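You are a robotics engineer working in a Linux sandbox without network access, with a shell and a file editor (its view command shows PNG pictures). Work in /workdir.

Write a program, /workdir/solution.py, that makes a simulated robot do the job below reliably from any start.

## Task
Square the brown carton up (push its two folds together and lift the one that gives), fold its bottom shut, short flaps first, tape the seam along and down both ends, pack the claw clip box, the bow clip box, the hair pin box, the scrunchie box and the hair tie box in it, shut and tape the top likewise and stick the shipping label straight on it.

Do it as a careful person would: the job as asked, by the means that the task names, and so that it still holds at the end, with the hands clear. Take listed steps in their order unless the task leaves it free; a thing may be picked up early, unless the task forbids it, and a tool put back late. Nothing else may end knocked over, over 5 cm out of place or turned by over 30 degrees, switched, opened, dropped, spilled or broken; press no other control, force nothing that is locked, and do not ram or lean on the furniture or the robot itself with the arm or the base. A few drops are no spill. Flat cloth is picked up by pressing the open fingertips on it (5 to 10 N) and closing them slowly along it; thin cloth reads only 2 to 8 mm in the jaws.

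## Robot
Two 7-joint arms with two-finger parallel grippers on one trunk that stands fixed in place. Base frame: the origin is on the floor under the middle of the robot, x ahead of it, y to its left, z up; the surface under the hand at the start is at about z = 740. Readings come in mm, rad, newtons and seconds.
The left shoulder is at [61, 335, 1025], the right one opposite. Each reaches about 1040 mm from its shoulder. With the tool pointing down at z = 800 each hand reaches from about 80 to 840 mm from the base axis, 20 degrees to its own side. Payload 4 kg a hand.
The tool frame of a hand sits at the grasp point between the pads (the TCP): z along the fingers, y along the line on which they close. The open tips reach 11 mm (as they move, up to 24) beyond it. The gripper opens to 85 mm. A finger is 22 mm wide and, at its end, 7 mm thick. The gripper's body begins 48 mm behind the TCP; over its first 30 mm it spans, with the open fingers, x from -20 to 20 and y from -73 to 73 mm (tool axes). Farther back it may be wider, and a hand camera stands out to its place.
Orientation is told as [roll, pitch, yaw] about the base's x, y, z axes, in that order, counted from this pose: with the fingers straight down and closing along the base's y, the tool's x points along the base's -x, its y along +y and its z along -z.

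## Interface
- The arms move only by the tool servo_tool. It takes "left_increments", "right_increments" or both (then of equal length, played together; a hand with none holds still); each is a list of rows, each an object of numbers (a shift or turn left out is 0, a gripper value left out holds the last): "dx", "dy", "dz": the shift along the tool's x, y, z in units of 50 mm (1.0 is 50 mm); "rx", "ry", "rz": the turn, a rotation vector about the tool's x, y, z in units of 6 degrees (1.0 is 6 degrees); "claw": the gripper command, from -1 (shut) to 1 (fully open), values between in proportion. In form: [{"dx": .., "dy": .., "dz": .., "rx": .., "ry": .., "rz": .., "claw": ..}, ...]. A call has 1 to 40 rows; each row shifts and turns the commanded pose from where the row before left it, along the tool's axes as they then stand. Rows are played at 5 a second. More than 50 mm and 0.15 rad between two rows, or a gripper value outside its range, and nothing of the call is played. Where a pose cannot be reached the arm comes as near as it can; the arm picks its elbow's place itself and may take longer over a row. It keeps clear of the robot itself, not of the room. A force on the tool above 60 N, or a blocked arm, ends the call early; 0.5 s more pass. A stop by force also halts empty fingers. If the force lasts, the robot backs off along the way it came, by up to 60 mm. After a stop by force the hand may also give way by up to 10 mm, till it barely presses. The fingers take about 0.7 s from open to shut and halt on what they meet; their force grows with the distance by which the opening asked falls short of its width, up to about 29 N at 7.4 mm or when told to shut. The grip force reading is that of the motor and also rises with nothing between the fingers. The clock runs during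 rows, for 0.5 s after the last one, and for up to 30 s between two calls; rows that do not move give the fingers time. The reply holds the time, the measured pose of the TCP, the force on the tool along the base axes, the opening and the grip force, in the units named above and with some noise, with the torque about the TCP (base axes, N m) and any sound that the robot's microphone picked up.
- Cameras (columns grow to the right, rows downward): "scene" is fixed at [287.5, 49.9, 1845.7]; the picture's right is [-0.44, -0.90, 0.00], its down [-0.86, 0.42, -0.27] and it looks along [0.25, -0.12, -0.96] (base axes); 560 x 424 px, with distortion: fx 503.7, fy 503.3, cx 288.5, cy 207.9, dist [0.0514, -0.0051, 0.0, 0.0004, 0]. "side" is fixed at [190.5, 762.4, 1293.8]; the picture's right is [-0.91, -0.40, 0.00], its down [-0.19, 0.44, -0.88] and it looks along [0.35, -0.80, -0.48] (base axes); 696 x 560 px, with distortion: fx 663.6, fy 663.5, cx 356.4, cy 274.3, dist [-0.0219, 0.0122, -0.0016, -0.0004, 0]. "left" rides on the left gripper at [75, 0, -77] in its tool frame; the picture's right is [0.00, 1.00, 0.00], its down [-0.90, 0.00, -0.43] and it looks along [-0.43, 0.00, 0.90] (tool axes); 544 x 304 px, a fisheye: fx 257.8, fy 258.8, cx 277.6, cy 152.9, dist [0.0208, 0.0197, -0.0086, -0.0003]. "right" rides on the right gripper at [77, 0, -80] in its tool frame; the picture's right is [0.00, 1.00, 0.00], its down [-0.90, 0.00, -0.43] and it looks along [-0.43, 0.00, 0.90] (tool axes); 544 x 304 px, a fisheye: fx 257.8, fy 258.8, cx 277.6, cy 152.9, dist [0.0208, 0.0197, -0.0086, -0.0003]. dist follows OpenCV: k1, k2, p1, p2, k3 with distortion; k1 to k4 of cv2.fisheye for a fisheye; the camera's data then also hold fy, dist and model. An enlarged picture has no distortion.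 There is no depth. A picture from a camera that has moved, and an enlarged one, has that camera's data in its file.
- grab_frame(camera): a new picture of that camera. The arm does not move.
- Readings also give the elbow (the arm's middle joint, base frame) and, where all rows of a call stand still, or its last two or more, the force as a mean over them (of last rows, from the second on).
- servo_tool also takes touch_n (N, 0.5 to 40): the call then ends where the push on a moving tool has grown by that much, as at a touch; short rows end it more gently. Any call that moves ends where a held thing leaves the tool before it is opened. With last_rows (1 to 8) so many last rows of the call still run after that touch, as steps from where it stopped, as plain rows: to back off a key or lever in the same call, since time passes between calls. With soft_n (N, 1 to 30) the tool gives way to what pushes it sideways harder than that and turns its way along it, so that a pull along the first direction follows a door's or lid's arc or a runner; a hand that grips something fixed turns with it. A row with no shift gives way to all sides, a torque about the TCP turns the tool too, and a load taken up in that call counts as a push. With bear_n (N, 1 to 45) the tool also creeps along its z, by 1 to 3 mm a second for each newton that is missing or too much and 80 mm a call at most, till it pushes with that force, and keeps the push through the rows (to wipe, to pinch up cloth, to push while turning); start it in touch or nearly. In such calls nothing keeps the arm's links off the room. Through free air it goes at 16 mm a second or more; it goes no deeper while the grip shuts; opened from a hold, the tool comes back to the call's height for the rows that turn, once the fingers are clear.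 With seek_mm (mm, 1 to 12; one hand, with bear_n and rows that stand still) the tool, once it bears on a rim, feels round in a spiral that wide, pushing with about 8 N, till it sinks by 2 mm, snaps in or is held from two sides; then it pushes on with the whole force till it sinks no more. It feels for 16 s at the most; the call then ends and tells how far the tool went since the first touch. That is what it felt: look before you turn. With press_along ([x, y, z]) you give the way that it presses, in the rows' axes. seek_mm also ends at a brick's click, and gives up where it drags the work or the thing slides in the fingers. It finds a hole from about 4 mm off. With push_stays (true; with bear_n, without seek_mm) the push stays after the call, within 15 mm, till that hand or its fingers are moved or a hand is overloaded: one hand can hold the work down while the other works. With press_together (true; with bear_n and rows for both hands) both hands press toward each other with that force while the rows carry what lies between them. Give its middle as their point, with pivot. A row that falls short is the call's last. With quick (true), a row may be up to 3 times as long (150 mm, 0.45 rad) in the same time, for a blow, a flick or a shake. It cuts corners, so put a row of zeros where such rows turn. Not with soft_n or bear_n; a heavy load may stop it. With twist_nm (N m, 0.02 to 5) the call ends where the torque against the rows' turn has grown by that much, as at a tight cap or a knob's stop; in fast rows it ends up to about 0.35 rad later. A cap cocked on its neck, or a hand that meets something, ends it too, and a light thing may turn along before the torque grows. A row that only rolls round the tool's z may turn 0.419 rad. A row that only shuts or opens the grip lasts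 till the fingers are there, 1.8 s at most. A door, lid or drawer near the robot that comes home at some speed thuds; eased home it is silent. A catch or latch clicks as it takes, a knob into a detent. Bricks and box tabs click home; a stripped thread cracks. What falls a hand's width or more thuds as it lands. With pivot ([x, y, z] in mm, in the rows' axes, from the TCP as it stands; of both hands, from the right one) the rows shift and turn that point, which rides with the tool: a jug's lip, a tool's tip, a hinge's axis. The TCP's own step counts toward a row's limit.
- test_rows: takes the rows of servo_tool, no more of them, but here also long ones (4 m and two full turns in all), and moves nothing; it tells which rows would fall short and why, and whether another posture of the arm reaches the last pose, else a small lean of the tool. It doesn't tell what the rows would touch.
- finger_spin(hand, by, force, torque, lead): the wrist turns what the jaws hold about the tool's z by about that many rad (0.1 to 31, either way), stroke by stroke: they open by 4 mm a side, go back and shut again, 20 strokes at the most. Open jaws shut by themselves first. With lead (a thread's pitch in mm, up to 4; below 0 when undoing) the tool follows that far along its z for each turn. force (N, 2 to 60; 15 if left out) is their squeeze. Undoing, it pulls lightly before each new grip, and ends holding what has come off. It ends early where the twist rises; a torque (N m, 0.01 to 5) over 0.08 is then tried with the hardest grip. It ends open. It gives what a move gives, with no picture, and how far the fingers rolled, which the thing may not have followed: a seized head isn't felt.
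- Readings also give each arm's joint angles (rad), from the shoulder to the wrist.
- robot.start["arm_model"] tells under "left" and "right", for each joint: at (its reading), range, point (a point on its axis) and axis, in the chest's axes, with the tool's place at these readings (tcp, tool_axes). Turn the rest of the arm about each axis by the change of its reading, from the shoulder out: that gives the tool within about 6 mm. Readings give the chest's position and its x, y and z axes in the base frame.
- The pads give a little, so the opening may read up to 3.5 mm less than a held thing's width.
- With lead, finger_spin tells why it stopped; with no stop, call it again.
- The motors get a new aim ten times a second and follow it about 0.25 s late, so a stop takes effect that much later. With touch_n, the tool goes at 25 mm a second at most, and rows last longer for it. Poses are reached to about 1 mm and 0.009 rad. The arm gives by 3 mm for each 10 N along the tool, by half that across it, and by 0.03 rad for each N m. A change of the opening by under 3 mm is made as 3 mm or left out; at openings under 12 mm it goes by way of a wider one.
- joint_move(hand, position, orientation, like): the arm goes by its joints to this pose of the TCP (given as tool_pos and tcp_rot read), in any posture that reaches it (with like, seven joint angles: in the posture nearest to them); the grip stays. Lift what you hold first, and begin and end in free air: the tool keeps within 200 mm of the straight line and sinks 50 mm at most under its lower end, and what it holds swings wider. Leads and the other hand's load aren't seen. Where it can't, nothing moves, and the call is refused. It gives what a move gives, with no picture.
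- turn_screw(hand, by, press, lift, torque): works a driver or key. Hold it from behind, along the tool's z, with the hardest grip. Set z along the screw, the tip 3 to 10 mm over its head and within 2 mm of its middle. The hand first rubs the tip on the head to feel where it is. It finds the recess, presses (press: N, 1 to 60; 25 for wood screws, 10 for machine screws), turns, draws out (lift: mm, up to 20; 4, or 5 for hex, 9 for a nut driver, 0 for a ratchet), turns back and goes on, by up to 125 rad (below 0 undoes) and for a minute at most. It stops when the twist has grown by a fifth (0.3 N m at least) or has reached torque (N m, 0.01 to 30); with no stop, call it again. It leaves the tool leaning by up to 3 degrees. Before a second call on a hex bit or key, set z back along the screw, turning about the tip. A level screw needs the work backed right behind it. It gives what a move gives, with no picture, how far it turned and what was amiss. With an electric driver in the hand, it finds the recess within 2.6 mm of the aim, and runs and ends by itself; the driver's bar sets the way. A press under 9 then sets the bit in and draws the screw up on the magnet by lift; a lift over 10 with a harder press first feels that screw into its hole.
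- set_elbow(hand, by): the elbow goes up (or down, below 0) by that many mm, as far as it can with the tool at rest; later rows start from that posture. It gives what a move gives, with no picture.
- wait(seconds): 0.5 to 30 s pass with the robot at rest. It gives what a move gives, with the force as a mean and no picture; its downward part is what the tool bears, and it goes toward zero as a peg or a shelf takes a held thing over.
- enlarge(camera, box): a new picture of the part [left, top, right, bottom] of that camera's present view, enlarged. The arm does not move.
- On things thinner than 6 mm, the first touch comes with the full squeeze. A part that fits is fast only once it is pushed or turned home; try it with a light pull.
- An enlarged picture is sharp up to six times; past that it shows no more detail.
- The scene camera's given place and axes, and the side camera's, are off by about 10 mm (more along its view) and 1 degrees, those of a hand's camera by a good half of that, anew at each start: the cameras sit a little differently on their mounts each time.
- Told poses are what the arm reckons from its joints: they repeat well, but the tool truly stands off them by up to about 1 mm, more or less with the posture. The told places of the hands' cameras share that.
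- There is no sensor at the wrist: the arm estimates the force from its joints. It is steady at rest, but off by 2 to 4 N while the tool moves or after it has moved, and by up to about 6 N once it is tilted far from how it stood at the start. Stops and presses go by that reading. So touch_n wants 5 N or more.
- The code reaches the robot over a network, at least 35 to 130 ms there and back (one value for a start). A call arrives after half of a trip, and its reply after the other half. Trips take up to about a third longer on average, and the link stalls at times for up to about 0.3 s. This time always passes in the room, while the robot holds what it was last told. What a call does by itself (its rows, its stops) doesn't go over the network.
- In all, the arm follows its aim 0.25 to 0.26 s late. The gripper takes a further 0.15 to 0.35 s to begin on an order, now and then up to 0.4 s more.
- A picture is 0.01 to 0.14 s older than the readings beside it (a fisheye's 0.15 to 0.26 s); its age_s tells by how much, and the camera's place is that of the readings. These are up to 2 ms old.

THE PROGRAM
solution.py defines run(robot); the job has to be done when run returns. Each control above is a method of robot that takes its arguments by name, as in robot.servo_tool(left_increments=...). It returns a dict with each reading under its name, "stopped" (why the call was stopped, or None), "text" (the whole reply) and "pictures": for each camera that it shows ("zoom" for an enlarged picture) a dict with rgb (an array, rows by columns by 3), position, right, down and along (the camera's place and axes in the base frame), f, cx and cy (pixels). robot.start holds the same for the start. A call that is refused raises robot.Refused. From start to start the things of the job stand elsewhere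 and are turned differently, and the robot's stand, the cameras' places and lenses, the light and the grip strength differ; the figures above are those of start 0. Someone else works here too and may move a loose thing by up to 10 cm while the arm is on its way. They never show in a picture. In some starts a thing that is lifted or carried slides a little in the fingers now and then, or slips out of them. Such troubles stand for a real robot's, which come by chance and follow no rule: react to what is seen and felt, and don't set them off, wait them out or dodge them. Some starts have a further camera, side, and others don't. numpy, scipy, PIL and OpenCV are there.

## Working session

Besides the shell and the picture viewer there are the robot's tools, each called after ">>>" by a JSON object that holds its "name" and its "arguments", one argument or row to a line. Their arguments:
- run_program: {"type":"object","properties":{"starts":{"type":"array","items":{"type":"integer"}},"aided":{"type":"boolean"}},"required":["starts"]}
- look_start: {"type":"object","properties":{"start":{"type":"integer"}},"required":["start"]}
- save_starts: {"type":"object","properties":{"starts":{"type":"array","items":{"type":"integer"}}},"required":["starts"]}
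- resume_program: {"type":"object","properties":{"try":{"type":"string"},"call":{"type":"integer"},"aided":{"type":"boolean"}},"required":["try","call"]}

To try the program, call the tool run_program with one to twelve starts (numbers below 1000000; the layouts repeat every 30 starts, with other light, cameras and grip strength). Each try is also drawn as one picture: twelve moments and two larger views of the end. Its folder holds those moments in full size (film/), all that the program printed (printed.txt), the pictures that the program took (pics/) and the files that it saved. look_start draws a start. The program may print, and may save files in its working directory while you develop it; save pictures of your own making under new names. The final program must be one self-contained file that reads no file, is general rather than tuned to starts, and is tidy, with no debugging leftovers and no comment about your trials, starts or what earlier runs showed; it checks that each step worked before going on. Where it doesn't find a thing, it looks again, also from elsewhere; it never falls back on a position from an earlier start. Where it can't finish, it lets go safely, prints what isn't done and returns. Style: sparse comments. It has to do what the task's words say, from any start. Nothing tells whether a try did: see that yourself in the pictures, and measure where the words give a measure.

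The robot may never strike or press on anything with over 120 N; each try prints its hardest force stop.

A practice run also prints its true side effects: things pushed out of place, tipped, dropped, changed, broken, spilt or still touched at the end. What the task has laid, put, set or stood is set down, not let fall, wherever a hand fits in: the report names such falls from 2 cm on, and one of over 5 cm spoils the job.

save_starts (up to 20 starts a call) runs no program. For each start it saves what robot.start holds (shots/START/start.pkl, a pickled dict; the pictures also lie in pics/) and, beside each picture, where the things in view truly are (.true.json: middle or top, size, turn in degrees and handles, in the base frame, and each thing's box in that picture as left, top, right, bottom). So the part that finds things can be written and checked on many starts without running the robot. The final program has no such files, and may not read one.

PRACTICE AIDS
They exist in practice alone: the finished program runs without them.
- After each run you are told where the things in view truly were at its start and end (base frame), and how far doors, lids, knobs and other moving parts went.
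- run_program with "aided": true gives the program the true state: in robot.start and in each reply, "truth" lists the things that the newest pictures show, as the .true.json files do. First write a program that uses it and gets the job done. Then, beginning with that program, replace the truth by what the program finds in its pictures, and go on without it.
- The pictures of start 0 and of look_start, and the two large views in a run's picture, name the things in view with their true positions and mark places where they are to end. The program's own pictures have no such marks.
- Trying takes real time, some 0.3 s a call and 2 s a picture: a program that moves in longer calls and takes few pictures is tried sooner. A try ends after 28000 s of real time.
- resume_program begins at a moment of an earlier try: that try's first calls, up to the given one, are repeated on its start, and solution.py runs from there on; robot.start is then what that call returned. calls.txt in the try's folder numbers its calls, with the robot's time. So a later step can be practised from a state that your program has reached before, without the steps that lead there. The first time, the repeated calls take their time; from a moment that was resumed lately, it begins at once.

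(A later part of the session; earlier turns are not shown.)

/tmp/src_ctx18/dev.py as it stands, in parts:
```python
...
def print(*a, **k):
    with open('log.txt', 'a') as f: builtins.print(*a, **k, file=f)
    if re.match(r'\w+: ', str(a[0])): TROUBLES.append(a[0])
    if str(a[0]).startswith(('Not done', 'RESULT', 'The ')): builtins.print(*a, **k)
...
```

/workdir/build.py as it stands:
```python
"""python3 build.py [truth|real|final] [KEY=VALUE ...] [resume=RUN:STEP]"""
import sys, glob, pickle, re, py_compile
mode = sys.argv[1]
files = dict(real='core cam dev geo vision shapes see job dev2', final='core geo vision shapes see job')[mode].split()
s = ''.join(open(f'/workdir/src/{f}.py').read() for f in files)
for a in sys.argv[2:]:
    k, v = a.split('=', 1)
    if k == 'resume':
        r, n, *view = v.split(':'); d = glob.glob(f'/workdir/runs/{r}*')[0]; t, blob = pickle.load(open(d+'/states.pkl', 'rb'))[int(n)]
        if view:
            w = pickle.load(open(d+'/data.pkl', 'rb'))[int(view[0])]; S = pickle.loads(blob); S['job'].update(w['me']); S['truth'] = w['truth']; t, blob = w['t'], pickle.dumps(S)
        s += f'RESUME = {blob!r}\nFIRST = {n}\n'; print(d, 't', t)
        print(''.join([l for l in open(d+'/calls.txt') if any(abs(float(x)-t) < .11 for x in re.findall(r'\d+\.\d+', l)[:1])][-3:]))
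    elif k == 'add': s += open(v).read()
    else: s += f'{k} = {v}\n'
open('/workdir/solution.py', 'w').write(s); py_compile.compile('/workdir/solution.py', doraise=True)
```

```bash
cd /workdir && grep -v " jm " runs/106_*/log.txt | cut -c1-170; python3 build.py real resume=102_start452:1:18 LAST=2 WATCH=1
```

```text
#1 square the carton up t=199
    see_carton @0 roll 0 [408,-49] yaw -90 shear 32 flaps [0,0,11,2] err [2,1] 0.5 true 32 [0,0,0,0] [94]
    set_elbow
    stage left margin 4
Traceback (most recent call last):
  File "solution.py", line 2155, in g
    try: return f(self, *a, **k)
                ~^^^^^^^^^^^^^^^
  File "solution.py", line 1590, in set_creases
    self.stage('right', push, 0)
    ~~~~~~~~~~^^^^^^^^^^^^^^^^^^
  File "solution.py", line 590, in _dev_stage
    m = _stage(self, h, poses, *a, **k)
  File "solution.py", line 443, in stage
    best = self.change_posture(h, route, touch, alone)
  File "solution.py", line 465, in change_posture
    self.swing(h, Q[margin > min(margin.max()-4, 32)])
    ~~~~~~~~~~^^^^^^^^^^^^^^^^^^^^^^^^^^^^^^^^^^^^^^^^
  File "solution.py", line 476, in swing
    tried = np.max([np.sum(cdist(Q, arm.refused, 'chebyshev') < .25, 1) for Q in ways], 0)
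                                    ^^^^^^^^^^^
AttributeError: 'Arm' object has no attribute 'refused'

set_creases t=213 l[-1,3,13] r[0,-2,-2] bw=148 lw=32 | c[407,13,742] y-91 t0
Traceback (most recent call last):
  File "solution.py", line 2155, in g
    try: return f(self, *a, **k)
                ~^^^^^^^^^^^^^^^
  File "solution.py", line 1615, in square_up
    self.set_creases()
    ~~~~~~~~~~~~~~~~^^
  File "solution.py", line 2155, in g
    try: return f(self, *a, **k)
                ~^^^^^^^^^^^^^^^
  File "solution.py", line 1590, in set_creases
    self.stage('right', push, 0)
    ~~~~~~~~~~^^^^^^^^^^^^^^^^^^
  File "solution.py", line 590, in _dev_stage
    m = _stage(self, h, poses, *a, **k)
  File "solution.py", line 443, in stage
    best = self.change_posture(h, route, touch, alone)
  File "solution.py", line 465, in change_posture
    self.swing(h, Q[margin > min(margin.max()-4, 32)])
    ~~~~~~~~~~^^^^^^^^^^^^^^^^^^^^^^^^^^^^^^^^^^^^^^^^
  File "solution.py", line 476, in swing
    tried = np.max([np.sum(cdist(Q, arm.refused, 'chebyshev') < .25, 1) for Q in ways], 0)
                                    ^^^^^^^^^^^
AttributeError: 'Arm' object has no attribute 'refused'

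square_up t=213 l[-1,3,13] r[0,-2,-2] bw=148 lw=32 | c[407,13,742] y-91 t0
square_up: 'Arm' object has no attribute 'refused'
square_up: 'Arm' object has no attribute 'refused'
square_up: 'Arm' object has no attribute 'refused'
square_up: 'Arm' object has no attribute 'refused'
square_up: 'Arm' object has no attribute 'refused'
square_up: 'Arm' object has no attribute 'refused'
square_up: 'Arm' object has no attribute 'refused'
square_up: 'Arm' object has no attribute 'refused'
square_up: 'Arm' object has no attribute 'refused'
#2 turn it bottom up t=245
let_go: 'Arm' object has no attribute 'refused'
let_go: 'Arm' object has no attribute 'refused'
let_go: 'Arm' object has no attribute 'refused'
let_go: 'Arm' object has no attribute 'refused'
let_go: 'Arm' object has no attribute 'refused'
let_go: 'Arm' object has no attribute 'refused'
let_go: 'Arm' object has no attribute 'refused'
let_go: 'Arm' object has no attribute 'refused'
let_go: 'Arm' object has no attribute 'refused'
Not done: square the carton up
RESULT 98 s real, 18 troubles: square_up: 'Arm' object has no attribute 'refused'; square_up: 'Arm' object has no attribute 'refused'; square_up: 'Arm' object has no attr
/workdir/runs/102_start452 t 205.0
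112 205.0 s wait
113 205.1 s grab_frame
```

>>> {"name": "resume_program", "arguments": {
  "try": "101_start452",
  "call": 119,
  "aided": true
}}

```text
start 452: the program ran to its end; ended at 377 s after 78 calls; force stops 0; side effects: none; picture: runs/107_start452/film.png
truly, at the start (base frame, mm): brown carton middle [441.0, -56.0, 742.0], turned -131.0 degrees; claw clip box middle [390.0, -412.0, 761.0], turned 58.0 degrees; brown carton inside top [411.0, -30.0, 818.0], turned -131.0 degrees; bow clip box middle [447.0, -331.0, 757.0], turned 53.0 degrees; hair pin box middle [445.0, -453.0, 754.0], turned 54.0 degrees; scrunchie box middle [536.0, -384.0, 761.0], turned 60.0 degrees; hair tie box middle [499.0, -487.0, 758.0], turned 57.0 degrees; shipping label middle [471.0, 407.0, 815.0], turned -112.0 degrees; carton leaflet middle [692.0, -15.0, 873.0], turned -87.0 degrees; white order tray middle [472.0, -408.0, 747.0], turned 56.0 degrees; brown carton left wall middle [461.0, -33.0, 748.0], turned to 2.0 degrees (shut 90.0, open 0.0); brown carton left bottom flap middle [400.0, 19.0, 748.0], turned to 0.0 degrees (shut 90.0, open 0.0); blue tape gun middle [417.0, 235.0, 769.0], turned 0.0 degrees; brown carton left top flap middle [522.0, -85.0, 748.0], turned to 0.0 degrees (shut 90.0, open 0.0); brown carton front bottom flap middle [378.0, -1.0, 742.0], turned to 0.0 degrees (shut 90.0, open 0.0); brown carton front top flap middle [505.0, -110.0, 742.0], turned to 0.0 degrees (shut 90.0, open 0.0)
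truly, at the end (base frame, mm): brown carton middle [319.0, -23.0, 742.0], turned -78.0 degrees; claw clip box middle [390.0, -412.0, 761.0], turned 58.0 degrees; bow clip box middle [447.0, -331.0, 757.0], turned 53.0 degrees; hair pin box middle [445.0, -453.0, 754.0], turned 54.0 degrees; scrunchie box middle [536.0, -384.0, 761.0], turned 60.0 degrees; hair tie box middle [499.0, -487.0, 758.0], turned 57.0 degrees; shipping label middle [471.0, 407.0, 815.0], turned -112.0 degrees; brown carton back bottom flap middle [239.0, -49.0, 895.0], turned to -0.2 degrees (shut 90.0, open 0.0); brown carton back wall middle [321.0, -32.0, 895.0], turned to 93.5 degrees (shut 90.0, open 0.0); brown carton back top flap middle [403.0, -15.0, 895.0], turned to -0.0 degrees (shut 90.0, open 0.0); brown carton left bottom flap middle [220.0, 61.0, 819.0], turned to -0.0 degrees (shut 90.0, open 0.0); brown carton right bottom flap middle [264.0, -149.0, 818.0], turned to -1.3 degrees (shut 90.0, open 0.0); brown carton left wall middle [299.0, 77.0, 819.0], turned to 86.5 degrees (shut 90.0, open 0.0); brown carton right wall middle [342.0, -132.0, 818.0], turned to 86.5 degrees (shut 90.0, open 0.0); brown carton front bottom flap middle [237.0, -40.0, 742.0], turned to -0.0 degrees (shut 90.0, open 0.0); brown carton left top flap middle [377.0, 93.0, 819.0], turned to 0.0 degrees (shut 90.0, open 0.0)
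truly, parts that move: brown carton left wall turns from 90 (shut) to 0 (open) degrees: 2 at the start, 2 to 86.5 on the way, 86.5 at the end; brown carton left bottom flap turns from 90 (shut) to 0 (open) degrees: 0 at the start, 0 to 0 on the way, -0 at the end; brown carton left top flap turns from 90 (shut) to 0 (open) degrees: 0 at the start, 0 to 0 on the way, 0 at the end; brown carton front bottom flap turns from 90 (shut) to 0 (open) degrees: 0 at the start, 0 to 0.3 on the way, -0 at the end; brown carton front top flap turns from 90 (shut) to 0 (open) degrees: 0 at the start, 0 to 0.3 on the way, 0.3 at the end; brown carton right wall turns from 90 (shut) to 0 (open) degrees: 63.1 at the start, 30.7 to 131.3 on the way, 86.5 at the end; brown carton back wall turns from 90 (shut) to 0 (open) degrees: 116.9 at the start, 48.7 to 149.3 on the way, 93.5 at the end; brown carton right top flap turns from 90 (shut) to 0 (open) degrees: -0 at the start, -0 to -0 on the way, -0 at the end
RESULT 197 s real, 1 troubles: square_up: stopped in row 1 (right hand): the arm was blocked (upper a
```

```bash
cd /workdir && grep -v " jm " runs/107_*/log.txt | cut -c1-170; python3 build.py real resume=102_start452:3:31 LAST=6 WATCH=1
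```

```text
RESYNC left [-46.7 -24.8  18.5]
#1 square the carton up t=231
    see_carton @0+2 roll 0 [332,-93] yaw -79 shear 33 flaps [-1,1,-11,1] err [0,-2] 0.2 true 32 [0,0,0,0] [98,98]
    stage left margin -1
    confirm carton [-1,0,0] 0.96 sh 33
    NOTE the right upper arm leant on something, up to 30 N t=265
    STOP stopped in row 1 (right hand): the arm was blocked (upper arm on something outsi t=265 [-3.0, 0.7, 2.4] [-1.8, -0.2, 2.1]
set_creases t=265 l[-3,1,2] r[-2,0,2] bw=148 lw=32 rw=32 | c[320,-29,742] y-79 t0
square_up t=265 l[-3,1,2] r[-2,0,2] bw=148 lw=32 rw=32 | c[320,-29,742] y-79 t0
square_up: stopped in row 1 (right hand): the arm was blocked (upper arm on something outside); the commanded pose is now the measured one
    see_carton @3 roll 0 [335,-88] yaw -79 shear 30 flaps [2,0,-1,0] err [3,-2] -0.8 true 31 [0,0,0,0] [96]
    stage left margin -2
    confirm carton [-4,0,0] 0.96 sh 32
set_creases t=367 l[-4,0,-1] r[-1,-1,1] bw=94 lw=86 rbf=-1 rw=86 | c[319,-23,742] y-78 t0
    see_carton @5 roll 0 [321,-27] yaw -78 shear 86 flaps [1,-2,11,0] err [1,0] -0.4 true 86 [0,-1,0,0] [88]
square_up t=376 l[-1,-1,1] r[-2,0,0] bw=94 lw=86 rbf=-1 rw=86 | c[319,-23,742] y-78 t0
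RESULT 197 s real, 1 troubles: square_up: stopped in row 1 (right hand): the arm was blocked (upper a
/workdir/runs/102_start452 t 439.8
243 439.8 s wait
244 439.9 s grab_frame
```

>>> {"name": "resume_program", "arguments": {
  "try": "101_start452",
  "call": 511,
  "aided": true
}}

```text
start 452: the program ran to its end; ended at 1396 s after 178 calls; force stops 1, the hardest at 60 N; side effects: none; picture: runs/108_start452/film.png
truly, at the start (base frame, mm): brown carton middle [441.0, -56.0, 742.0], turned -131.0 degrees; claw clip box middle [390.0, -412.0, 761.0], turned 58.0 degrees; brown carton inside top [411.0, -30.0, 818.0], turned -131.0 degrees; bow clip box middle [447.0, -331.0, 757.0], turned 53.0 degrees; hair pin box middle [445.0, -453.0, 754.0], turned 54.0 degrees; scrunchie box middle [536.0, -384.0, 761.0], turned 60.0 degrees; hair tie box middle [499.0, -487.0, 758.0], turned 57.0 degrees; shipping label middle [471.0, 407.0, 815.0], turned -112.0 degrees; carton leaflet middle [692.0, -15.0, 873.0], turned -87.0 degrees; white order tray middle [472.0, -408.0, 747.0], turned 56.0 degrees; brown carton left wall middle [461.0, -33.0, 748.0], turned to 2.0 degrees (shut 90.0, open 0.0); brown carton left bottom flap middle [400.0, 19.0, 748.0], turned to 0.0 degrees (shut 90.0, open 0.0); blue tape gun middle [417.0, 235.0, 769.0], turned 0.0 degrees; brown carton left top flap middle [522.0, -85.0, 748.0], turned to 0.0 degrees (shut 90.0, open 0.0); brown carton front bottom flap middle [378.0, -1.0, 742.0], turned to 0.0 degrees (shut 90.0, open 0.0); brown carton front top flap middle [505.0, -110.0, 742.0], turned to 0.0 degrees (shut 90.0, open 0.0)
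truly, at the end (base frame, mm): brown carton middle [398.0, -39.0, 861.0], turned -117.0 degrees; claw clip box middle [391.0, -412.0, 761.0], turned 58.0 degrees; brown carton inside top [467.0, -74.0, 901.0], turned -117.0 degrees; bow clip box middle [447.0, -331.0, 757.0], turned 53.0 degrees; hair pin box middle [445.0, -453.0, 754.0], turned 54.0 degrees; scrunchie box middle [537.0, -384.0, 761.0], turned 60.0 degrees; hair tie box middle [499.0, -487.0, 758.0], turned 57.0 degrees; shipping label middle [471.0, 407.0, 815.0], turned -112.0 degrees; brown carton right bottom flap middle [435.0, -139.0, 900.0], turned to 94.8 degrees (shut 90.0, open 0.0); brown carton right wall middle [417.0, -172.0, 861.0], turned to 87.5 degrees (shut 90.0, open 0.0); brown carton back bottom flap middle [498.0, -97.0, 907.0], turned to 90.3 degrees (shut 90.0, open 0.0); brown carton front bottom flap middle [432.0, -56.0, 907.0], turned to 90.3 degrees (shut 90.0, open 0.0); brown carton back wall middle [532.0, -114.0, 861.0], turned to 92.5 degrees (shut 90.0, open 0.0); brown carton right top flap middle [416.0, -172.0, 782.0], turned to -0.0 degrees (shut 90.0, open 0.0); brown carton left bottom flap middle [495.0, -15.0, 903.0], turned to 90.2 degrees (shut 90.0, open 0.0); brown carton back top flap middle [532.0, -114.0, 778.0], turned to 0.3 degrees (shut 90.0, open 0.0)
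truly, parts that move: brown carton left wall turns from 90 (shut) to 0 (open) degrees: 2 at the start, 2 to 91.1 on the way, 87.5 at the end; brown carton left bottom flap turns from 90 (shut) to 0 (open) degrees: 0 at the start, -1.5 to 147.8 on the way, 90.2 at the end; brown carton left top flap turns from 90 (shut) to 0 (open) degrees: 0 at the start, 0 to 0 on the way, -0 at the end; brown carton front bottom flap turns from 90 (shut) to 0 (open) degrees: 0 at the start, -52.7 to 90.3 on the way, 90.3 at the end; brown carton front top flap turns from 90 (shut) to 0 (open) degrees: 0 at the start, 0 to 1.9 on the way, 0.6 at the end; brown carton right wall turns from 90 (shut) to 0 (open) degrees: 19.2 at the start, 2 to 130.5 on the way, 87.5 at the end; brown carton back wall turns from 90 (shut) to 0 (open) degrees: 160.8 at the start, 49.5 to 178 on the way, 92.5 at the end; brown carton right top flap turns from 90 (shut) to 0 (open) degrees: -0 at the start, -0.1 to 1 on the way, -0 at the end
RESULT 555 s real, 0 troubles:
```

```bash
cd /workdir && python3 build.py final; grep -v " jm \|   go " runs/108_*/log.txt | cut -c1-170
```

```text
#3 fold the short bottom flaps t=1053
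    see_carton @0 roll 90 [470,-81] yaw -120 shear 88 flaps [1,1,1,8] err [1,-1] 0.1 true 89 [2,1,0,8] [91]
    see_carton @1 roll 90 [470,-81] yaw -120 shear 88 flaps [1,2,1,8] err [0,-1] 0.2 true 89 [2,1,0,8] [92]
    confirm carton [1,1,0] 0.95 sh 89
    see_carton @4 roll 90 [463,-76] yaw -120 shear 87 flaps [1,2,-26,-34] err [-1,-1] 0.1 true 87 [1,1,-27,-33] [92]
spread_long_flaps t=1098 l[0,0,0] r[0,-1,2] bbf=-33 bw=93 fbf=-27 ftf=1 lbf=1 lw=87 rbf=1 rw=87 | c[399,-33,861] y-120 t90
    confirm carton [2,1,0] 0.95 sh 89
    see_carton @7 roll 90 [463,-72] yaw -119 shear 88 flaps [90,90,-22,-37] err [-2,1] 1.0 true 89 [90,95,-27,-33] [93]
fold_short_flaps t=1143 l[-2,4,1] r[1,0,1] bbf=-33 bw=91 fbf=-27 ftf=1 lbf=90 lw=89 rbf=95 rw=89 | c[399,-33,861] y-120 t90
#4 fold the long bottom flaps t=1143
    see_carton @8 roll 90 [459,-69] yaw -119 shear 88 flaps [90,90,-19,-44] err [-6,3] 0.8 true 89 [90,95,-27,-33] [94]
    confirm carton [8,-4,0] 0.90 sh 88
    see_carton @11 roll 90 [467,-75] yaw -119 shear 87 flaps [90,90,47,51] err [1,-2] 0.1 true 87 [90,95,48,50] [96]
fold_long_flaps t=1201 l[-1,1,1] r[-1,-2,1] bbf=50 bw=93 fbf=48 lbf=90 lw=87 rbf=95 | c[401,-33,861] y-119 t90
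#5 tape the bottom t=1201
    see_carton @12 roll 90 [467,-75] yaw -119 shear 87 flaps [90,90,47,50] err [1,-2] 0.2 true 87 [90,95,48,50] [97]
    see_gun @13 [324,216,769] up [0,0,10] err [0,-2,0] 0.8 tilt 0 [98]
    confirm tape gun [0,-2,0] 0.96
take_gun t=1242 l[0,0,-2] r[0,0,3] fbf=48 lbf=90 lw=87 rbf=95 | c[401,-33,861] y-119 t90
    see_grip @15 41.3 [-193.8   30.     3.9] gap 22.0 true 42.0 193.2 1.6 []
    confirm carton [1,1,0] 0.95 sh 87
hold_seam t=1273 l[-2,1,-4] r[0,0,14] bbf=90 bw=93 fbf=90 lbf=90 lw=87 rbf=95 | c[401,-33,861] y-119 t90
    see_grip @17 41.6 [-193.7   30.     3.6] gap 22.0 true 41.5 193.0 1.4 []
run_tape t=1335 l[-3,1,-3] r[-1,-1,-2] bbf=90 bw=92 fbf=90 lbf=90 lw=88 rbf=95 rw=88 | c[398,-39,861] y-117 t90
    REFUSED joint_move left it found no way there; nothing moved [ 489.  202. 1076.] [-1.1  0.  -1.6  2.   0.6  0.7 -0.2] from [ 571.  171. 1217.] [-1.3 -0.  -1.8  1.8  0
    REFUSED joint_move left it found no way there; nothing moved [ 547.  205. 1259.] [-1.3  0.3 -1.9  1.5  0.4  0.9 -0.1] from [ 571.  171. 1217.] [-1.3 -0.  -1.8  1.8  0
    OTHER POSTURE left [-2.   0.  -2.4  1.9  0.9  0.5 -0.1] [-1.  -0.  -1.4  1.9  0.9  0.5 -0.1]
put_gun_back t=1373 l[-2,3,2] r[1,1,2] fbf=90 lbf=90 lw=88 rbf=95 | c[398,-39,861] y-117 t90
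    see_gun @18 [322,214,769] up [0,0,10] err [-1,-2,0] 0.3 tilt 0 [98]
    see_carton @19 roll 90 [466,-78] yaw -117 shear 87 flaps [90,90,90,90] err [1,-1] 0.3 true 88 [90,95,90,90] [94]
    seam_is_taped @19+3 True [94]
RESULT 555 s real, 0 troubles: 
```

```bash
cd /workdir && python3 build.py final && awk 'length>130' solution.py | head; wc solution.py; cp solution.py /tmp/final_d.py; rm -rf /tmp/src_ctx18; cp -r src /tmp/src_ctx18; python3 -m pyflakes solution.py 2>/dev/null | head; python3 -c "import solution; print('ok')"; diff /tmp/final_c.py solution.py | head -150
```

```text
 1998  9753 90716 solution.py
ok
1149c1149
<     def confirm(self, name, place, fitted):
---
>     def confirm(self, name, place, fitted, within=11):
1151c1151
<         if agree < .7 or norm((found[0]-place)[:2]) > 11:
---
>         if agree < .7 or norm((found[0]-place)[:2]) > within:
1152a1153
>         return found
1237,1239c1238,1240
<     def confirm_carton(self, *hands):
<         views = [self.view(h) for h in hands]
<         self.confirm('carton', self.place, fit_carton(views, self.place, self.axis, self.roll, self.shear, self.flaps))
---
>     def confirm_carton(self, *hands, within=11):
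>         fitted = fit_carton([self.view(h) for h in hands], self.place, self.axis, self.roll, self.shear, self.flaps)
>         return self.confirm('carton', self.place, fitted, within)
1385c1386
<         steps = np.arange(-96, 97, 6)
---
>         steps, nearest = np.arange(-96, 97, 6), max(self.room.edge+110, 360)
1394c1395
<             return np.min([room(fingers, shifts, yaws), room(wrist, shifts, yaws)-45, better_hand], 0)
---
>             return np.min([room(fingers, shifts, yaws), room(wrist, shifts, yaws)-55, better_hand], 0)
1399c1400
<             if abs(yaw+90) < 15 and room_at_folds(0*Z[None], V(yaw))[0] > need and middle[0] > self.room.edge+110:
---
>             if abs(yaw+90) < 15 and room_at_folds(0*Z[None], V(yaw))[0] > need and middle[0] > nearest:
1403c1404
<                                         room(FLAT_RIM, shifts/2, (yaws+yaw)/2)+5, middle[0]+shifts[:, 0]-self.room.edge-125])
---
>                                         room(FLAT_RIM, shifts/2, (yaws+yaw)/2)+5, middle[0]+shifts[:, 0]-nearest-15])
1480,1481c1481,1482
<             R = lean(turn(Z, aside) @ v, Z, 52)
<             return [touching(fold+105*u-out*v+z*Z, Z, R, 60) for out, z in ((135, 130), (135, 30), (108, 12), (108, -1.5))]
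---
>             R, far = lean(turn(Z, aside) @ v, Z, 52), 139+abs(aside)
>             return [touching(fold+105*u-out*v+z*Z, Z, R, 60) for out, z in ((far, 130), (far, 9), (108, 9), (108, -1.5))]
1484c1485
<             path = [at_right_wall(fold, u, a, stance) for a in (*np.arange(max(26, angle-14), 130, 4), 131)]
---
>             path = [at_right_wall(fold, u, a, stance) for a in (*np.arange(np.clip(26, angle-14, angle-2), 130, 4), 131)]
1491c1492
<             hold = first_good(map(pressing, (0, 10, -10)), lambda route: self.ease('left', route, alone=False), 10)
---
>             hold = first_good(map(pressing, (0, 7, -7)), lambda route: self.ease('left', route, alone=False), 0)
1493,1494c1494,1495
<         self.go('left', *hold[1:3], step=25)
<         self.go('left', hold[3], step=4)
---
>         self.go('left', hold[1], step=25)
>         self.go('left', *hold[2:], step=4)
1496c1497,1500
<         self.confirm_carton('right')
---
>         angle = min(angle, self.confirm_carton('right', within=max(14, angle/3))[3])
>         if angle < 17:
>             raise Failed('the carton has sunk flat again')
>         push = pushing(stance)
1506,1507c1510,1511
<         self.go('left', hold[2], step=6)
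<         self.go('left', hold[1], hold[0])
---
>         self.go('left', hold[2], hold[1], step=6)
>         self.go('left', hold[0])
1514c1518
<             if self.shear < 18:
---
>             if self.shear < 20:
1614c1618
<         if self.flaps[2:].max() > 12:
---
>         if self.flaps[2:].max() > 4:
```

>>> {"name": "run_program", "arguments": {
  "starts": [481,482,489,490,493,495,498,501,502,504,505,508]
}}

```text
start 481: the program ran to its end; ended at 1670 s after 809 calls; force stops 0; side effects: none; picture: runs/109_start481/film.png
truly, at the start (base frame, mm): brown carton middle [383.0, -13.0, 742.0], turned -76.0 degrees; claw clip box middle [395.0, -437.0, 761.0], turned 43.0 degrees; brown carton inside top [345.0, -22.0, 818.0], turned -76.0 degrees; bow clip box middle [470.0, -375.0, 757.0], turned 38.0 degrees; hair pin box middle [436.0, -491.0, 754.0], turned 39.0 degrees; scrunchie box middle [543.0, -449.0, 761.0], turned 45.0 degrees; hair tie box middle [480.0, -538.0, 758.0], turned 42.0 degrees; shipping label middle [467.0, 376.0, 815.0], turned -100.0 degrees; brown carton left wall middle [376.0, 16.0, 748.0], turned to 2.0 degrees (shut 90.0, open 0.0); brown carton left top flap middle [454.0, 35.0, 748.0], turned to 0.0 degrees (shut 90.0, open 0.0); brown carton left bottom flap middle [298.0, -3.0, 748.0], turned to 0.0 degrees (shut 90.0, open 0.0); brown carton front top flap middle [464.0, 7.0, 742.0], turned to 0.0 degrees (shut 90.0, open 0.0); brown carton front bottom flap middle [302.0, -33.0, 742.0], turned to 0.0 degrees (shut 90.0, open 0.0); blue tape gun middle [414.0, 195.0, 769.0], turned -6.0 degrees; brown carton back wall middle [419.0, -159.0, 751.0], turned to 178.0 degrees (shut 90.0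, open 0.0); white order tray middle [474.0, -456.0, 747.0], turned 41.0 degrees
truly, at the end (base frame, mm): brown carton middle [541.0, -156.0, 788.0], turned -120.0 degrees; claw clip box middle [499.0, -136.0, 761.0], turned 150.0 degrees; brown carton inside top [475.0, -117.0, 748.0], turned -120.0 degrees; bow clip box middle [500.0, -137.0, 790.0], turned 150.0 degrees; hair pin box middle [438.0, -101.0, 757.0], turned 59.0 degrees; scrunchie box middle [433.0, -99.0, 784.0], turned 60.0 degrees; hair tie box middle [478.0, -122.0, 817.0], turned 149.0 degrees; shipping label middle [439.0, -108.0, 835.0], turned -30.0 degrees; label feeder middle [501.0, 371.0, 793.0], turned -100.0 degrees; brown carton right top flap middle [437.0, -179.0, 827.0], turned to 92.8 degrees (shut 90.0, open 0.0); blue tape gun middle [411.0, 192.0, 769.0], turned -5.0 degrees; brown carton right wall middle [419.0, -212.0, 787.0], turned to 87.5 degrees (shut 90.0, open 0.0); white order tray middle [474.0, -456.0, 747.0], turned 41.0 degrees; brown carton front top flap middle [508.0, -137.0, 833.0], turned to 90.2 degrees (shut 90.0, open 0.0); brown carton back top flap middle [438.0, -103.0, 833.0], turned to 90.2 degrees (shut 90.0, open 0.0); brown carton left top flap middle [509.0, -62.0, 829.0], turned to 91.0 degrees (shut 90.0, open 0.0)
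truly, parts that move: brown carton left wall turns from 90 (shut) to 0 (open) degrees: 2 at the start, 2 to 90.7 on the way, 87.5 at the end; brown carton left top flap turns from 90 (shut) to 0 (open) degrees: 0 at the start, 0 to 150.2 on the way, 91 at the end; brown carton left bottom flap turns from 90 (shut) to 0 (open) degrees: 0 at the start, 0 to 148.5 on the way, 89.7 at the end; brown carton front top flap turns from 90 (shut) to 0 (open) degrees: 0 at the start, -53.4 to 90.3 on the way, 90.2 at the end; brown carton front bottom flap turns from 90 (shut) to 0 (open) degrees: 0 at the start, 0 to 90.3 on the way, 89.9 at the end; brown carton back wall turns from 90 (shut) to 0 (open) degrees: 178 at the start, 48 to 178 on the way, 92.5 at the end; brown carton back top flap turns from 90 (shut) to 0 (open) degrees: 0 at the start, -57.5 to 90.3 on the way, 90.2 at the end; brown carton right wall turns from 90 (shut) to 0 (open) degrees: 2 at the start, 2 to 132 on the way, 87.5 at the end

start 482: the program ran to its end; ended at 1705 s after 826 calls; force stops 0; side effects: none; picture: runs/109_start482/film.png
truly, at the start (base frame, mm): brown carton middle [441.0, -56.0, 742.0], turned -131.0 degrees; claw clip box middle [390.0, -412.0, 761.0], turned 58.0 degrees; brown carton inside top [411.0, -30.0, 818.0], turned -131.0 degrees; bow clip box middle [447.0, -331.0, 757.0], turned 53.0 degrees; hair pin box middle [445.0, -453.0, 754.0], turned 54.0 degrees; scrunchie box middle [536.0, -384.0, 761.0], turned 60.0 degrees; hair tie box middle [499.0, -487.0, 758.0], turned 57.0 degrees; shipping label middle [471.0, 407.0, 815.0], turned -112.0 degrees; brown carton left bottom flap middle [400.0, 19.0, 748.0], turned to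 0.0 degrees (shut 90.0, open 0.0); brown carton front bottom flap middle [378.0, -1.0, 742.0], turned to 0.0 degrees (shut 90.0, open 0.0); brown carton left wall middle [461.0, -33.0, 748.0], turned to 2.0 degrees (shut 90.0, open 0.0); brown carton back bottom flap middle [280.0, -115.0, 751.0], turned to 0.0 degrees (shut 90.0, open 0.0); brown carton back wall middle [344.0, -170.0, 751.0], turned to 178.0 degrees (shut 90.0, open 0.0); brown carton left top flap middle [522.0, -85.0, 748.0], turned to 0.0 degrees (shut 90.0, open 0.0); white order tray middle [472.0, -408.0, 747.0], turned 56.0 degrees; brown carton front top flap middle [505.0, -110.0, 742.0], turned to 0.0 degrees (shut 90.0, open 0.0)
truly, at the end (base frame, mm): brown carton middle [529.0, -112.0, 788.0], turned -120.0 degrees; claw clip box middle [487.0, -90.0, 761.0], turned 150.0 degrees; brown carton inside top [463.0, -73.0, 748.0], turned -120.0 degrees; bow clip box middle [487.0, -90.0, 790.0], turned 150.0 degrees; hair pin box middle [428.0, -57.0, 757.0], turned -120.0 degrees; scrunchie box middle [423.0, -53.0, 784.0], turned 60.0 degrees; hair tie box middle [464.0, -78.0, 817.0], turned 150.0 degrees; shipping label middle [427.0, -64.0, 835.0], turned -30.0 degrees; label feeder middle [503.0, 394.0, 793.0], turned -112.0 degrees; blue tape gun middle [414.0, 234.0, 769.0], turned 0.0 degrees; white order tray middle [472.0, -408.0, 747.0], turned 56.0 degrees; brown carton right top flap middle [425.0, -134.0, 827.0], turned to 94.1 degrees (shut 90.0, open 0.0); brown carton right wall middle [407.0, -167.0, 787.0], turned to 87.9 degrees (shut 90.0, open 0.0); brown carton front top flap middle [496.0, -92.0, 833.0], turned to 90.2 degrees (shut 90.0, open 0.0); brown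 carton back top flap middle [427.0, -58.0, 833.0], turned to 90.2 degrees (shut 90.0, open 0.0)
truly, parts that move: brown carton left bottom flap turns from 90 (shut) to 0 (open) degrees: 0 at the start, 0 to 146.5 on the way, 89.7 at the end; brown carton front bottom flap turns from 90 (shut) to 0 (open) degrees: 0 at the start, 0 to 90.3 on the way, 89.9 at the end; brown carton left wall turns from 90 (shut) to 0 (open) degrees: 2 at the start, 2 to 90.8 on the way, 87.9 at the end; brown carton back bottom flap turns from 90 (shut) to 0 (open) degrees: 0 at the start, 0 to 90.3 on the way, 89.9 at the end; brown carton back wall turns from 90 (shut) to 0 (open) degrees: 178 at the start, 47.8 to 178 on the way, 92.1 at the end; brown carton left top flap turns from 90 (shut) to 0 (open) degrees: 0 at the start, 0 to 151.3 on the way, 91.7 at the end; brown carton front top flap turns from 90 (shut) to 0 (open) degrees: 0 at the start, -58.7 to 90.3 on the way, 90.2 at the end; brown carton right bottom flap turns from 90 (shut) to 0 (open) degrees: -0 at the start, -0 to 158.5 on the way, 89.7 at the end

start 489: the program ran to its end; ended at 1724 s after 841 calls; force stops 0; side effects: none; picture: runs/109_start489/film.png
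truly, at the start (base frame, mm): brown carton middle [488.0, 5.0, 742.0], turned -91.0 degrees; claw clip box middle [539.0, -319.0, 761.0], turned -9.0 degrees; brown carton inside top [449.0, 5.0, 818.0], turned -91.0 degrees; bow clip box middle [635.0, -339.0, 757.0], turned -14.0 degrees; hair pin box middle [522.0, -385.0, 754.0], turned -13.0 degrees; scrunchie box middle [621.0, -443.0, 761.0], turned -7.0 degrees; hair tie box middle [512.0, -448.0, 758.0], turned -10.0 degrees; shipping label middle [480.0, 457.0, 815.0], turned -100.0 degrees; brown carton left wall middle [489.0, 35.0, 748.0], turned to 2.0 degrees (shut 90.0, open 0.0); brown carton left bottom flap middle [409.0, 36.0, 748.0], turned to 0.0 degrees (shut 90.0, open 0.0); brown carton front bottom flap middle [405.0, 6.0, 742.0], turned to 0.0 degrees (shut 90.0, open 0.0); white order tray middle [574.0, -393.0, 747.0], turned -11.0 degrees; brown carton left top flap middle [569.0, 33.0, 748.0], turned to 0.0 degrees (shut 90.0, open 0.0); blue tape gun middle [449.0, 284.0, 769.0], turned -2.0 degrees; brown carton front top flap middle [572.0, 3.0, 742.0], turned to 0.0 degrees (shut 90.0, open 0.0); carton leaflet middle [764.0, 65.0, 873.0], turned -97.0 degrees
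truly, at the end (base frame, mm): brown carton middle [556.0, -94.0, 788.0], turned -133.0 degrees; claw clip box middle [522.0, -63.0, 761.0], turned 137.0 degrees; brown carton inside top [500.0, -42.0, 748.0], turned -133.0 degrees; bow clip box middle [522.0, -64.0, 790.0], turned 138.0 degrees; hair pin box middle [468.0, -16.0, 757.0], turned 47.0 degrees; scrunchie box middle [468.0, -13.0, 784.0], turned 47.0 degrees; hair tie box middle [505.0, -48.0, 817.0], turned 137.0 degrees; shipping label middle [468.0, -24.0, 835.0], turned -41.0 degrees; blue tape gun middle [447.0, 287.0, 769.0], turned -1.0 degrees; label feeder middle [513.0, 451.0, 793.0], turned -100.0 degrees; white order tray middle [574.0, -393.0, 747.0], turned -11.0 degrees; brown carton right top flap middle [451.0, -93.0, 828.0], turned to 92.5 degrees (shut 90.0, open 0.0); brown carton right wall middle [426.0, -122.0, 787.0], turned to 88.5 degrees (shut 90.0, open 0.0); brown carton front top flap middle [528.0, -68.0, 833.0], turned to 90.1 degrees (shut 90.0, open 0.0); brown carton left top flap middle [546.0, 7.0, 828.0], turned to 92.0 degrees (shut 90.0, open 0.0); brown carton back top flap middle [469.0, -19.0, 833.0], turned to 90.2 degrees (shut 90.0, open 0.0)
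truly, parts that move: brown carton left wall turns from 90 (shut) to 0 (open) degrees: 2 at the start, 2 to 90.3 on the way, 88.5 at the end; brown carton left bottom flap turns from 90 (shut) to 0 (open) degrees: 0 at the start, 0 to 158.7 on the way, 89.7 at the end; brown carton front bottom flap turns from 90 (shut) to 0 (open) degrees: 0 at the start, 0 to 90.1 on the way, 90 at the end; brown carton left top flap turns from 90 (shut) to 0 (open) degrees: 0 at the start, 0 to 151.8 on the way, 92 at the end; brown carton front top flap turns from 90 (shut) to 0 (open) degrees: 0 at the start, -52.7 to 90.3 on the way, 90.1 at the end; brown carton right bottom flap turns from 90 (shut) to 0 (open) degrees: -0 at the start, -0 to 142.3 on the way, 89.7 at the end; brown carton back bottom flap turns from 90 (shut) to 0 (open) degrees: 0 at the start, 0 to 90.3 on the way, 89.9 at the end; brown carton back wall turns from 90 (shut) to 0 (open) degrees: 178 at the start, 47.2 to 178 on the way, 91.5 at the end

start 490: the program ran to its end; ended at 1696 s after 833 calls; force stops 0; side effects: none; picture: runs/109_start490/film.png
truly, at the start (base frame, mm): claw clip box middle [464.0, -434.0, 761.0], turned 78.0 degrees; brown carton inside top [432.0, 54.0, 818.0], turned -99.0 degrees; bow clip box middle [489.0, -339.0, 757.0], turned 73.0 degrees; hair pin box middle [529.0, -454.0, 754.0], turned 74.0 degrees; scrunchie box middle [591.0, -358.0, 761.0], turned 80.0 degrees; hair tie box middle [591.0, -467.0, 758.0], turned 77.0 degrees; shipping label middle [502.0, 423.0, 815.0], turned -105.0 degrees; white order tray middle [539.0, -403.0, 747.0], turned 76.0 degrees; brown carton left top flap middle [555.0, 64.0, 748.0],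 turned to 0.0 degrees (shut 90.0, open 0.0); brown carton front top flap middle [554.0, 34.0, 742.0], turned to 0.0 degrees (shut 90.0, open 0.0); brown carton left wall middle [476.0, 77.0, 748.0], turned to 2.0 degrees (shut 90.0, open 0.0); brown carton right top flap middle [522.0, -143.0, 744.0], turned to -0.0 degrees (shut 90.0, open 0.0); brown carton right wall middle [443.0, -131.0, 744.0], turned to 2.0 degrees (shut 90.0, open 0.0); carton leaflet middle [793.0, 9.0, 873.0], turned -96.0 degrees; brown carton left bottom flap middle [397.0, 90.0, 748.0], turned to 0.0 degrees (shut 90.0, open 0.0); brown carton back top flap middle [530.0, -114.0, 751.0], turned to 0.0 degrees (shut 90.0, open 0.0)
truly, at the end (base frame, mm): brown carton middle [551.0, -121.0, 788.0], turned -136.0 degrees; claw clip box middle [514.0, -89.0, 761.0], turned 134.0 degrees; brown carton inside top [497.0, -66.0, 748.0], turned -136.0 degrees; bow clip box middle [516.0, -90.0, 790.0], turned 134.0 degrees; hair pin box middle [466.0, -41.0, 757.0], turned 44.0 degrees; scrunchie box middle [465.0, -38.0, 784.0], turned 44.0 degrees; hair tie box middle [498.0, -72.0, 817.0], turned 134.0 degrees; shipping label middle [465.0, -47.0, 835.0], turned -45.0 degrees; label feeder middle [535.0, 414.0, 793.0], turned -105.0 degrees; blue tape gun middle [482.0, 241.0, 769.0], turned 0.0 degrees; white order tray middle [539.0, -403.0, 747.0], turned 76.0 degrees; brown carton right top flap middle [445.0, -115.0, 827.0], turned to 92.8 degrees (shut 90.0, open 0.0); brown carton right wall middle [419.0, -143.0, 787.0], turned to 87.7 degrees (shut 90.0, open 0.0); brown carton front top flap middle [524.0, -94.0, 833.0], turned to 90.1 degrees (shut 90.0, open 0.0)
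truly, parts that move: brown carton left top flap turns from 90 (shut) to 0 (open) degrees: 0 at the start, 0 to 151.4 on the way, 91.7 at the end; brown carton front top flap turns from 90 (shut) to 0 (open) degrees: 0 at the start, -51.1 to 90.2 on the way, 90.1 at the end; brown carton left wall turns from 90 (shut) to 0 (open) degrees: 2 at the start, 2 to 91.1 on the way, 87.7 at the end; brown carton right top flap turns from 90 (shut) to 0 (open) degrees: -0 at the start, -0 to 153.1 on the way, 92.8 at the end; brown carton right wall turns from 90 (shut) to 0 (open) degrees: 2 at the start, 2 to 132 on the way, 87.7 at the end; brown carton left bottom flap turns from 90 (shut) to 0 (open) degrees: 0 at the start, 0 to 156.4 on the way, 89.7 at the end; brown carton back top flap turns from 90 (shut) to 0 (open) degrees: 0 at the start, -61 to 90.2 on the way, 90.1 at the end; brown carton front bottom flap turns from 90 (shut) to 0 (open) degrees: 0 at the start, 0 to 90.3 on the way, 90 at the end

start 493: the program ran to its end; ended at 1637 s after 821 calls; force stops 0; side effects: none; picture: runs/109_start493/film.png
truly, at the start (base frame, mm): brown carton middle [440.0, 16.0, 742.0], turned -98.0 degrees; claw clip box middle [645.0, -408.0, 761.0], turned -163.0 degrees; brown carton inside top [401.0, 21.0, 818.0], turned -98.0 degrees; bow clip box middle [550.0, -431.0, 757.0], turned -168.0 degrees; hair pin box middle [632.0, -341.0, 754.0], turned -167.0 degrees; scrunchie box middle [518.0, -331.0, 761.0], turned -161.0 degrees; hair tie box middle [614.0, -280.0, 758.0], turned -164.0 degrees; shipping label middle [477.0, 453.0, 815.0], turned -103.0 degrees; brown carton left wall middle [444.0, 46.0, 748.0], turned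 to 2.0 degrees (shut 90.0, open 0.0); brown carton left top flap middle [523.0, 34.0, 748.0], turned to 0.0 degrees (shut 90.0, open 0.0); brown carton left bottom flap middle [365.0, 57.0, 748.0], turned to 0.0 degrees (shut 90.0, open 0.0); brown carton front top flap middle [523.0, 4.0, 742.0], turned to 0.0 degrees (shut 90.0, open 0.0); brown carton front bottom flap middle [357.0, 28.0, 742.0], turned to 0.0 degrees (shut 90.0, open 0.0); blue tape gun middle [483.0, 262.0, 769.0], turned -15.0 degrees; brown carton back wall middle [418.0, -133.0, 751.0], turned to 178.0 degrees (shut 90.0, open 0.0); brown carton back top flap middle [501.0, -144.0, 751.0], turned to 0.0 degrees (shut 90.0, open 0.0)
truly, at the end (base frame, mm): brown carton middle [542.0, -101.0, 788.0], turned -132.0 degrees; claw clip box middle [503.0, -72.0, 761.0], turned -42.0 degrees; brown carton inside top [485.0, -50.0, 748.0], turned -132.0 degrees; bow clip box middle [506.0, -73.0, 790.0], turned -42.0 degrees; hair pin box middle [454.0, -26.0, 757.0], turned 48.0 degrees; scrunchie box middle [449.0, -22.0, 784.0], turned -132.0 degrees; hair tie box middle [491.0, -58.0, 817.0], turned -42.0 degrees; shipping label middle [452.0, -33.0, 835.0], turned -41.0 degrees; blue tape gun middle [478.0, 263.0, 769.0], turned -15.0 degrees; label feeder middle [510.0, 446.0, 793.0], turned -103.0 degrees; brown carton right top flap middle [437.0, -102.0, 827.0], turned to 92.8 degrees (shut 90.0, open 0.0); white order tray middle [583.0, -351.0, 747.0], turned -166.0 degrees; brown carton right wall middle [412.0, -132.0, 787.0], turned to 88.1 degrees (shut 90.0, open 0.0); brown carton front top flap middle [513.0, -76.0, 833.0], turned to 90.1 degrees (shut 90.0, open 0.0); brown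 carton left top flap middle [530.0, -1.0, 828.0], turned to 91.2 degrees (shut 90.0, open 0.0); brown carton back top flap middle [453.0, -28.0, 833.0], turned to 90.1 degrees (shut 90.0, open 0.0)
truly, parts that move: brown carton left wall turns from 90 (shut) to 0 (open) degrees: 2 at the start, 2 to 90.6 on the way, 88.1 at the end; brown carton left top flap turns from 90 (shut) to 0 (open) degrees: 0 at the start, 0 to 150.6 on the way, 91.2 at the end; brown carton left bottom flap turns from 90 (shut) to 0 (open) degrees: 0 at the start, 0 to 158.4 on the way, 89.7 at the end; brown carton front top flap turns from 90 (shut) to 0 (open) degrees: 0 at the start, -53.2 to 90.2 on the way, 90.1 at the end; brown carton front bottom flap turns from 90 (shut) to 0 (open) degrees: 0 at the start, 0 to 90.3 on the way, 90 at the end; brown carton back wall turns from 90 (shut) to 0 (open) degrees: 178 at the start, 48.5 to 178 on the way, 91.9 at the end; brown carton back top flap turns from 90 (shut) to 0 (open) degrees: 0 at the start, -58.3 to 90.2 on the way, 90.1 at the end; brown carton right wall turns from 90 (shut) to 0 (open) degrees: 2 at the start, 2 to 131.5 on the way, 88.1 at the end

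start 495: the program ran to its end; ended at 1670 s after 832 calls; force stops 0; side effects: none; picture: runs/109_start495/film.png
truly, at the start (base frame, mm): brown carton middle [444.0, -99.0, 742.0], turned -100.0 degrees; claw clip box middle [323.0, -484.0, 761.0], turned 43.0 degrees; brown carton inside top [405.0, -92.0, 818.0], turned -100.0 degrees; bow clip box middle [398.0, -422.0, 757.0], turned 38.0 degrees; hair pin box middle [364.0, -538.0, 754.0], turned 39.0 degrees; scrunchie box middle [471.0, -497.0, 761.0], turned 45.0 degrees; hair tie box middle [407.0, -585.0, 758.0], turned 42.0 degrees; shipping label middle [437.0, 361.0, 815.0], turned -93.0 degrees; carton leaflet middle [713.0, -112.0, 873.0], turned -94.0 degrees; white order tray middle [402.0, -503.0, 747.0], turned 41.0 degrees; brown carton left top flap middle [528.0, -83.0, 748.0], turned to 0.0 degrees (shut 90.0, open 0.0); brown carton left wall middle [449.0, -69.0, 748.0], turned to 2.0 degrees (shut 90.0, open 0.0); brown carton front top flap middle [527.0, -113.0, 742.0], turned to 0.0 degrees (shut 90.0, open 0.0); brown carton left bottom flap middle [371.0, -56.0, 748.0], turned to 0.0 degrees (shut 90.0, open 0.0); brown carton front bottom flap middle [362.0, -85.0, 742.0], turned to 0.0 degrees (shut 90.0, open 0.0); blue tape gun middle [419.0, 201.0, 769.0], turned 9.0 degrees
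truly, at the end (base frame, mm): brown carton middle [547.0, -160.0, 788.0], turned -119.0 degrees; claw clip box middle [505.0, -137.0, 761.0], turned 151.0 degrees; brown carton inside top [480.0, -123.0, 748.0], turned -119.0 degrees; bow clip box middle [507.0, -140.0, 790.0], turned 151.0 degrees; hair pin box middle [447.0, -107.0, 757.0], turned -119.0 degrees; scrunchie box middle [441.0, -105.0, 784.0], turned 61.0 degrees; hair tie box middle [484.0, -126.0, 817.0], turned 151.0 degrees; shipping label middle [446.0, -114.0, 835.0], turned -28.0 degrees; label feeder middle [471.0, 360.0, 793.0], turned -93.0 degrees; brown carton right top flap middle [445.0, -184.0, 828.0], turned to 92.4 degrees (shut 90.0, open 0.0); blue tape gun middle [429.0, 207.0, 769.0], turned 11.0 degrees; brown carton right wall middle [427.0, -217.0, 787.0], turned to 88.8 degrees (shut 90.0, open 0.0); white order tray middle [402.0, -503.0, 747.0], turned 41.0 degrees; brown carton front top flap middle [514.0, -142.0, 833.0], turned to 90.1 degrees (shut 90.0, open 0.0); brown carton back top flap middle [445.0, -106.0, 833.0], turned to 90.1 degrees (shut 90.0, open 0.0); brown carton right bottom flap middle [445.0, -184.0, 746.0], turned to 89.7 degrees (shut 90.0, open 0.0)
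truly, parts that move: brown carton left top flap turns from 90 (shut) to 0 (open) degrees: 0 at the start, 0 to 152.4 on the way, 92.3 at the end; brown carton left wall turns from 90 (shut) to 0 (open) degrees: 2 at the start, 2 to 91.5 on the way, 88.8 at the end; brown carton front top flap turns from 90 (shut) to 0 (open) degrees: 0 at the start, -59.4 to 90.3 on the way, 90.1 at the end; brown carton left bottom flap turns from 90 (shut) to 0 (open) degrees: 0 at the start, 0 to 158.7 on the way, 89.7 at the end; brown carton front bottom flap turns from 90 (shut) to 0 (open) degrees: 0 at the start, 0 to 90.3 on the way, 90 at the end; brown carton back wall turns from 90 (shut) to 0 (open) degrees: 178 at the start, 48.4 to 178 on the way, 91.2 at the end; brown carton right wall turns from 90 (shut) to 0 (open) degrees: 2 at the start, 2 to 131.6 on the way, 88.8 at the end; brown carton back top flap turns from 90 (shut) to 0 (open) degrees: 0 at the start, -54.1 to 90.1 on the way, 90.1 at the end
pack: the hair pin box is not where it was

start 498: the program ran to its end; ended at 1615 s after 810 calls; force stops 0; side effects: none; picture: runs/109_start498/film.png
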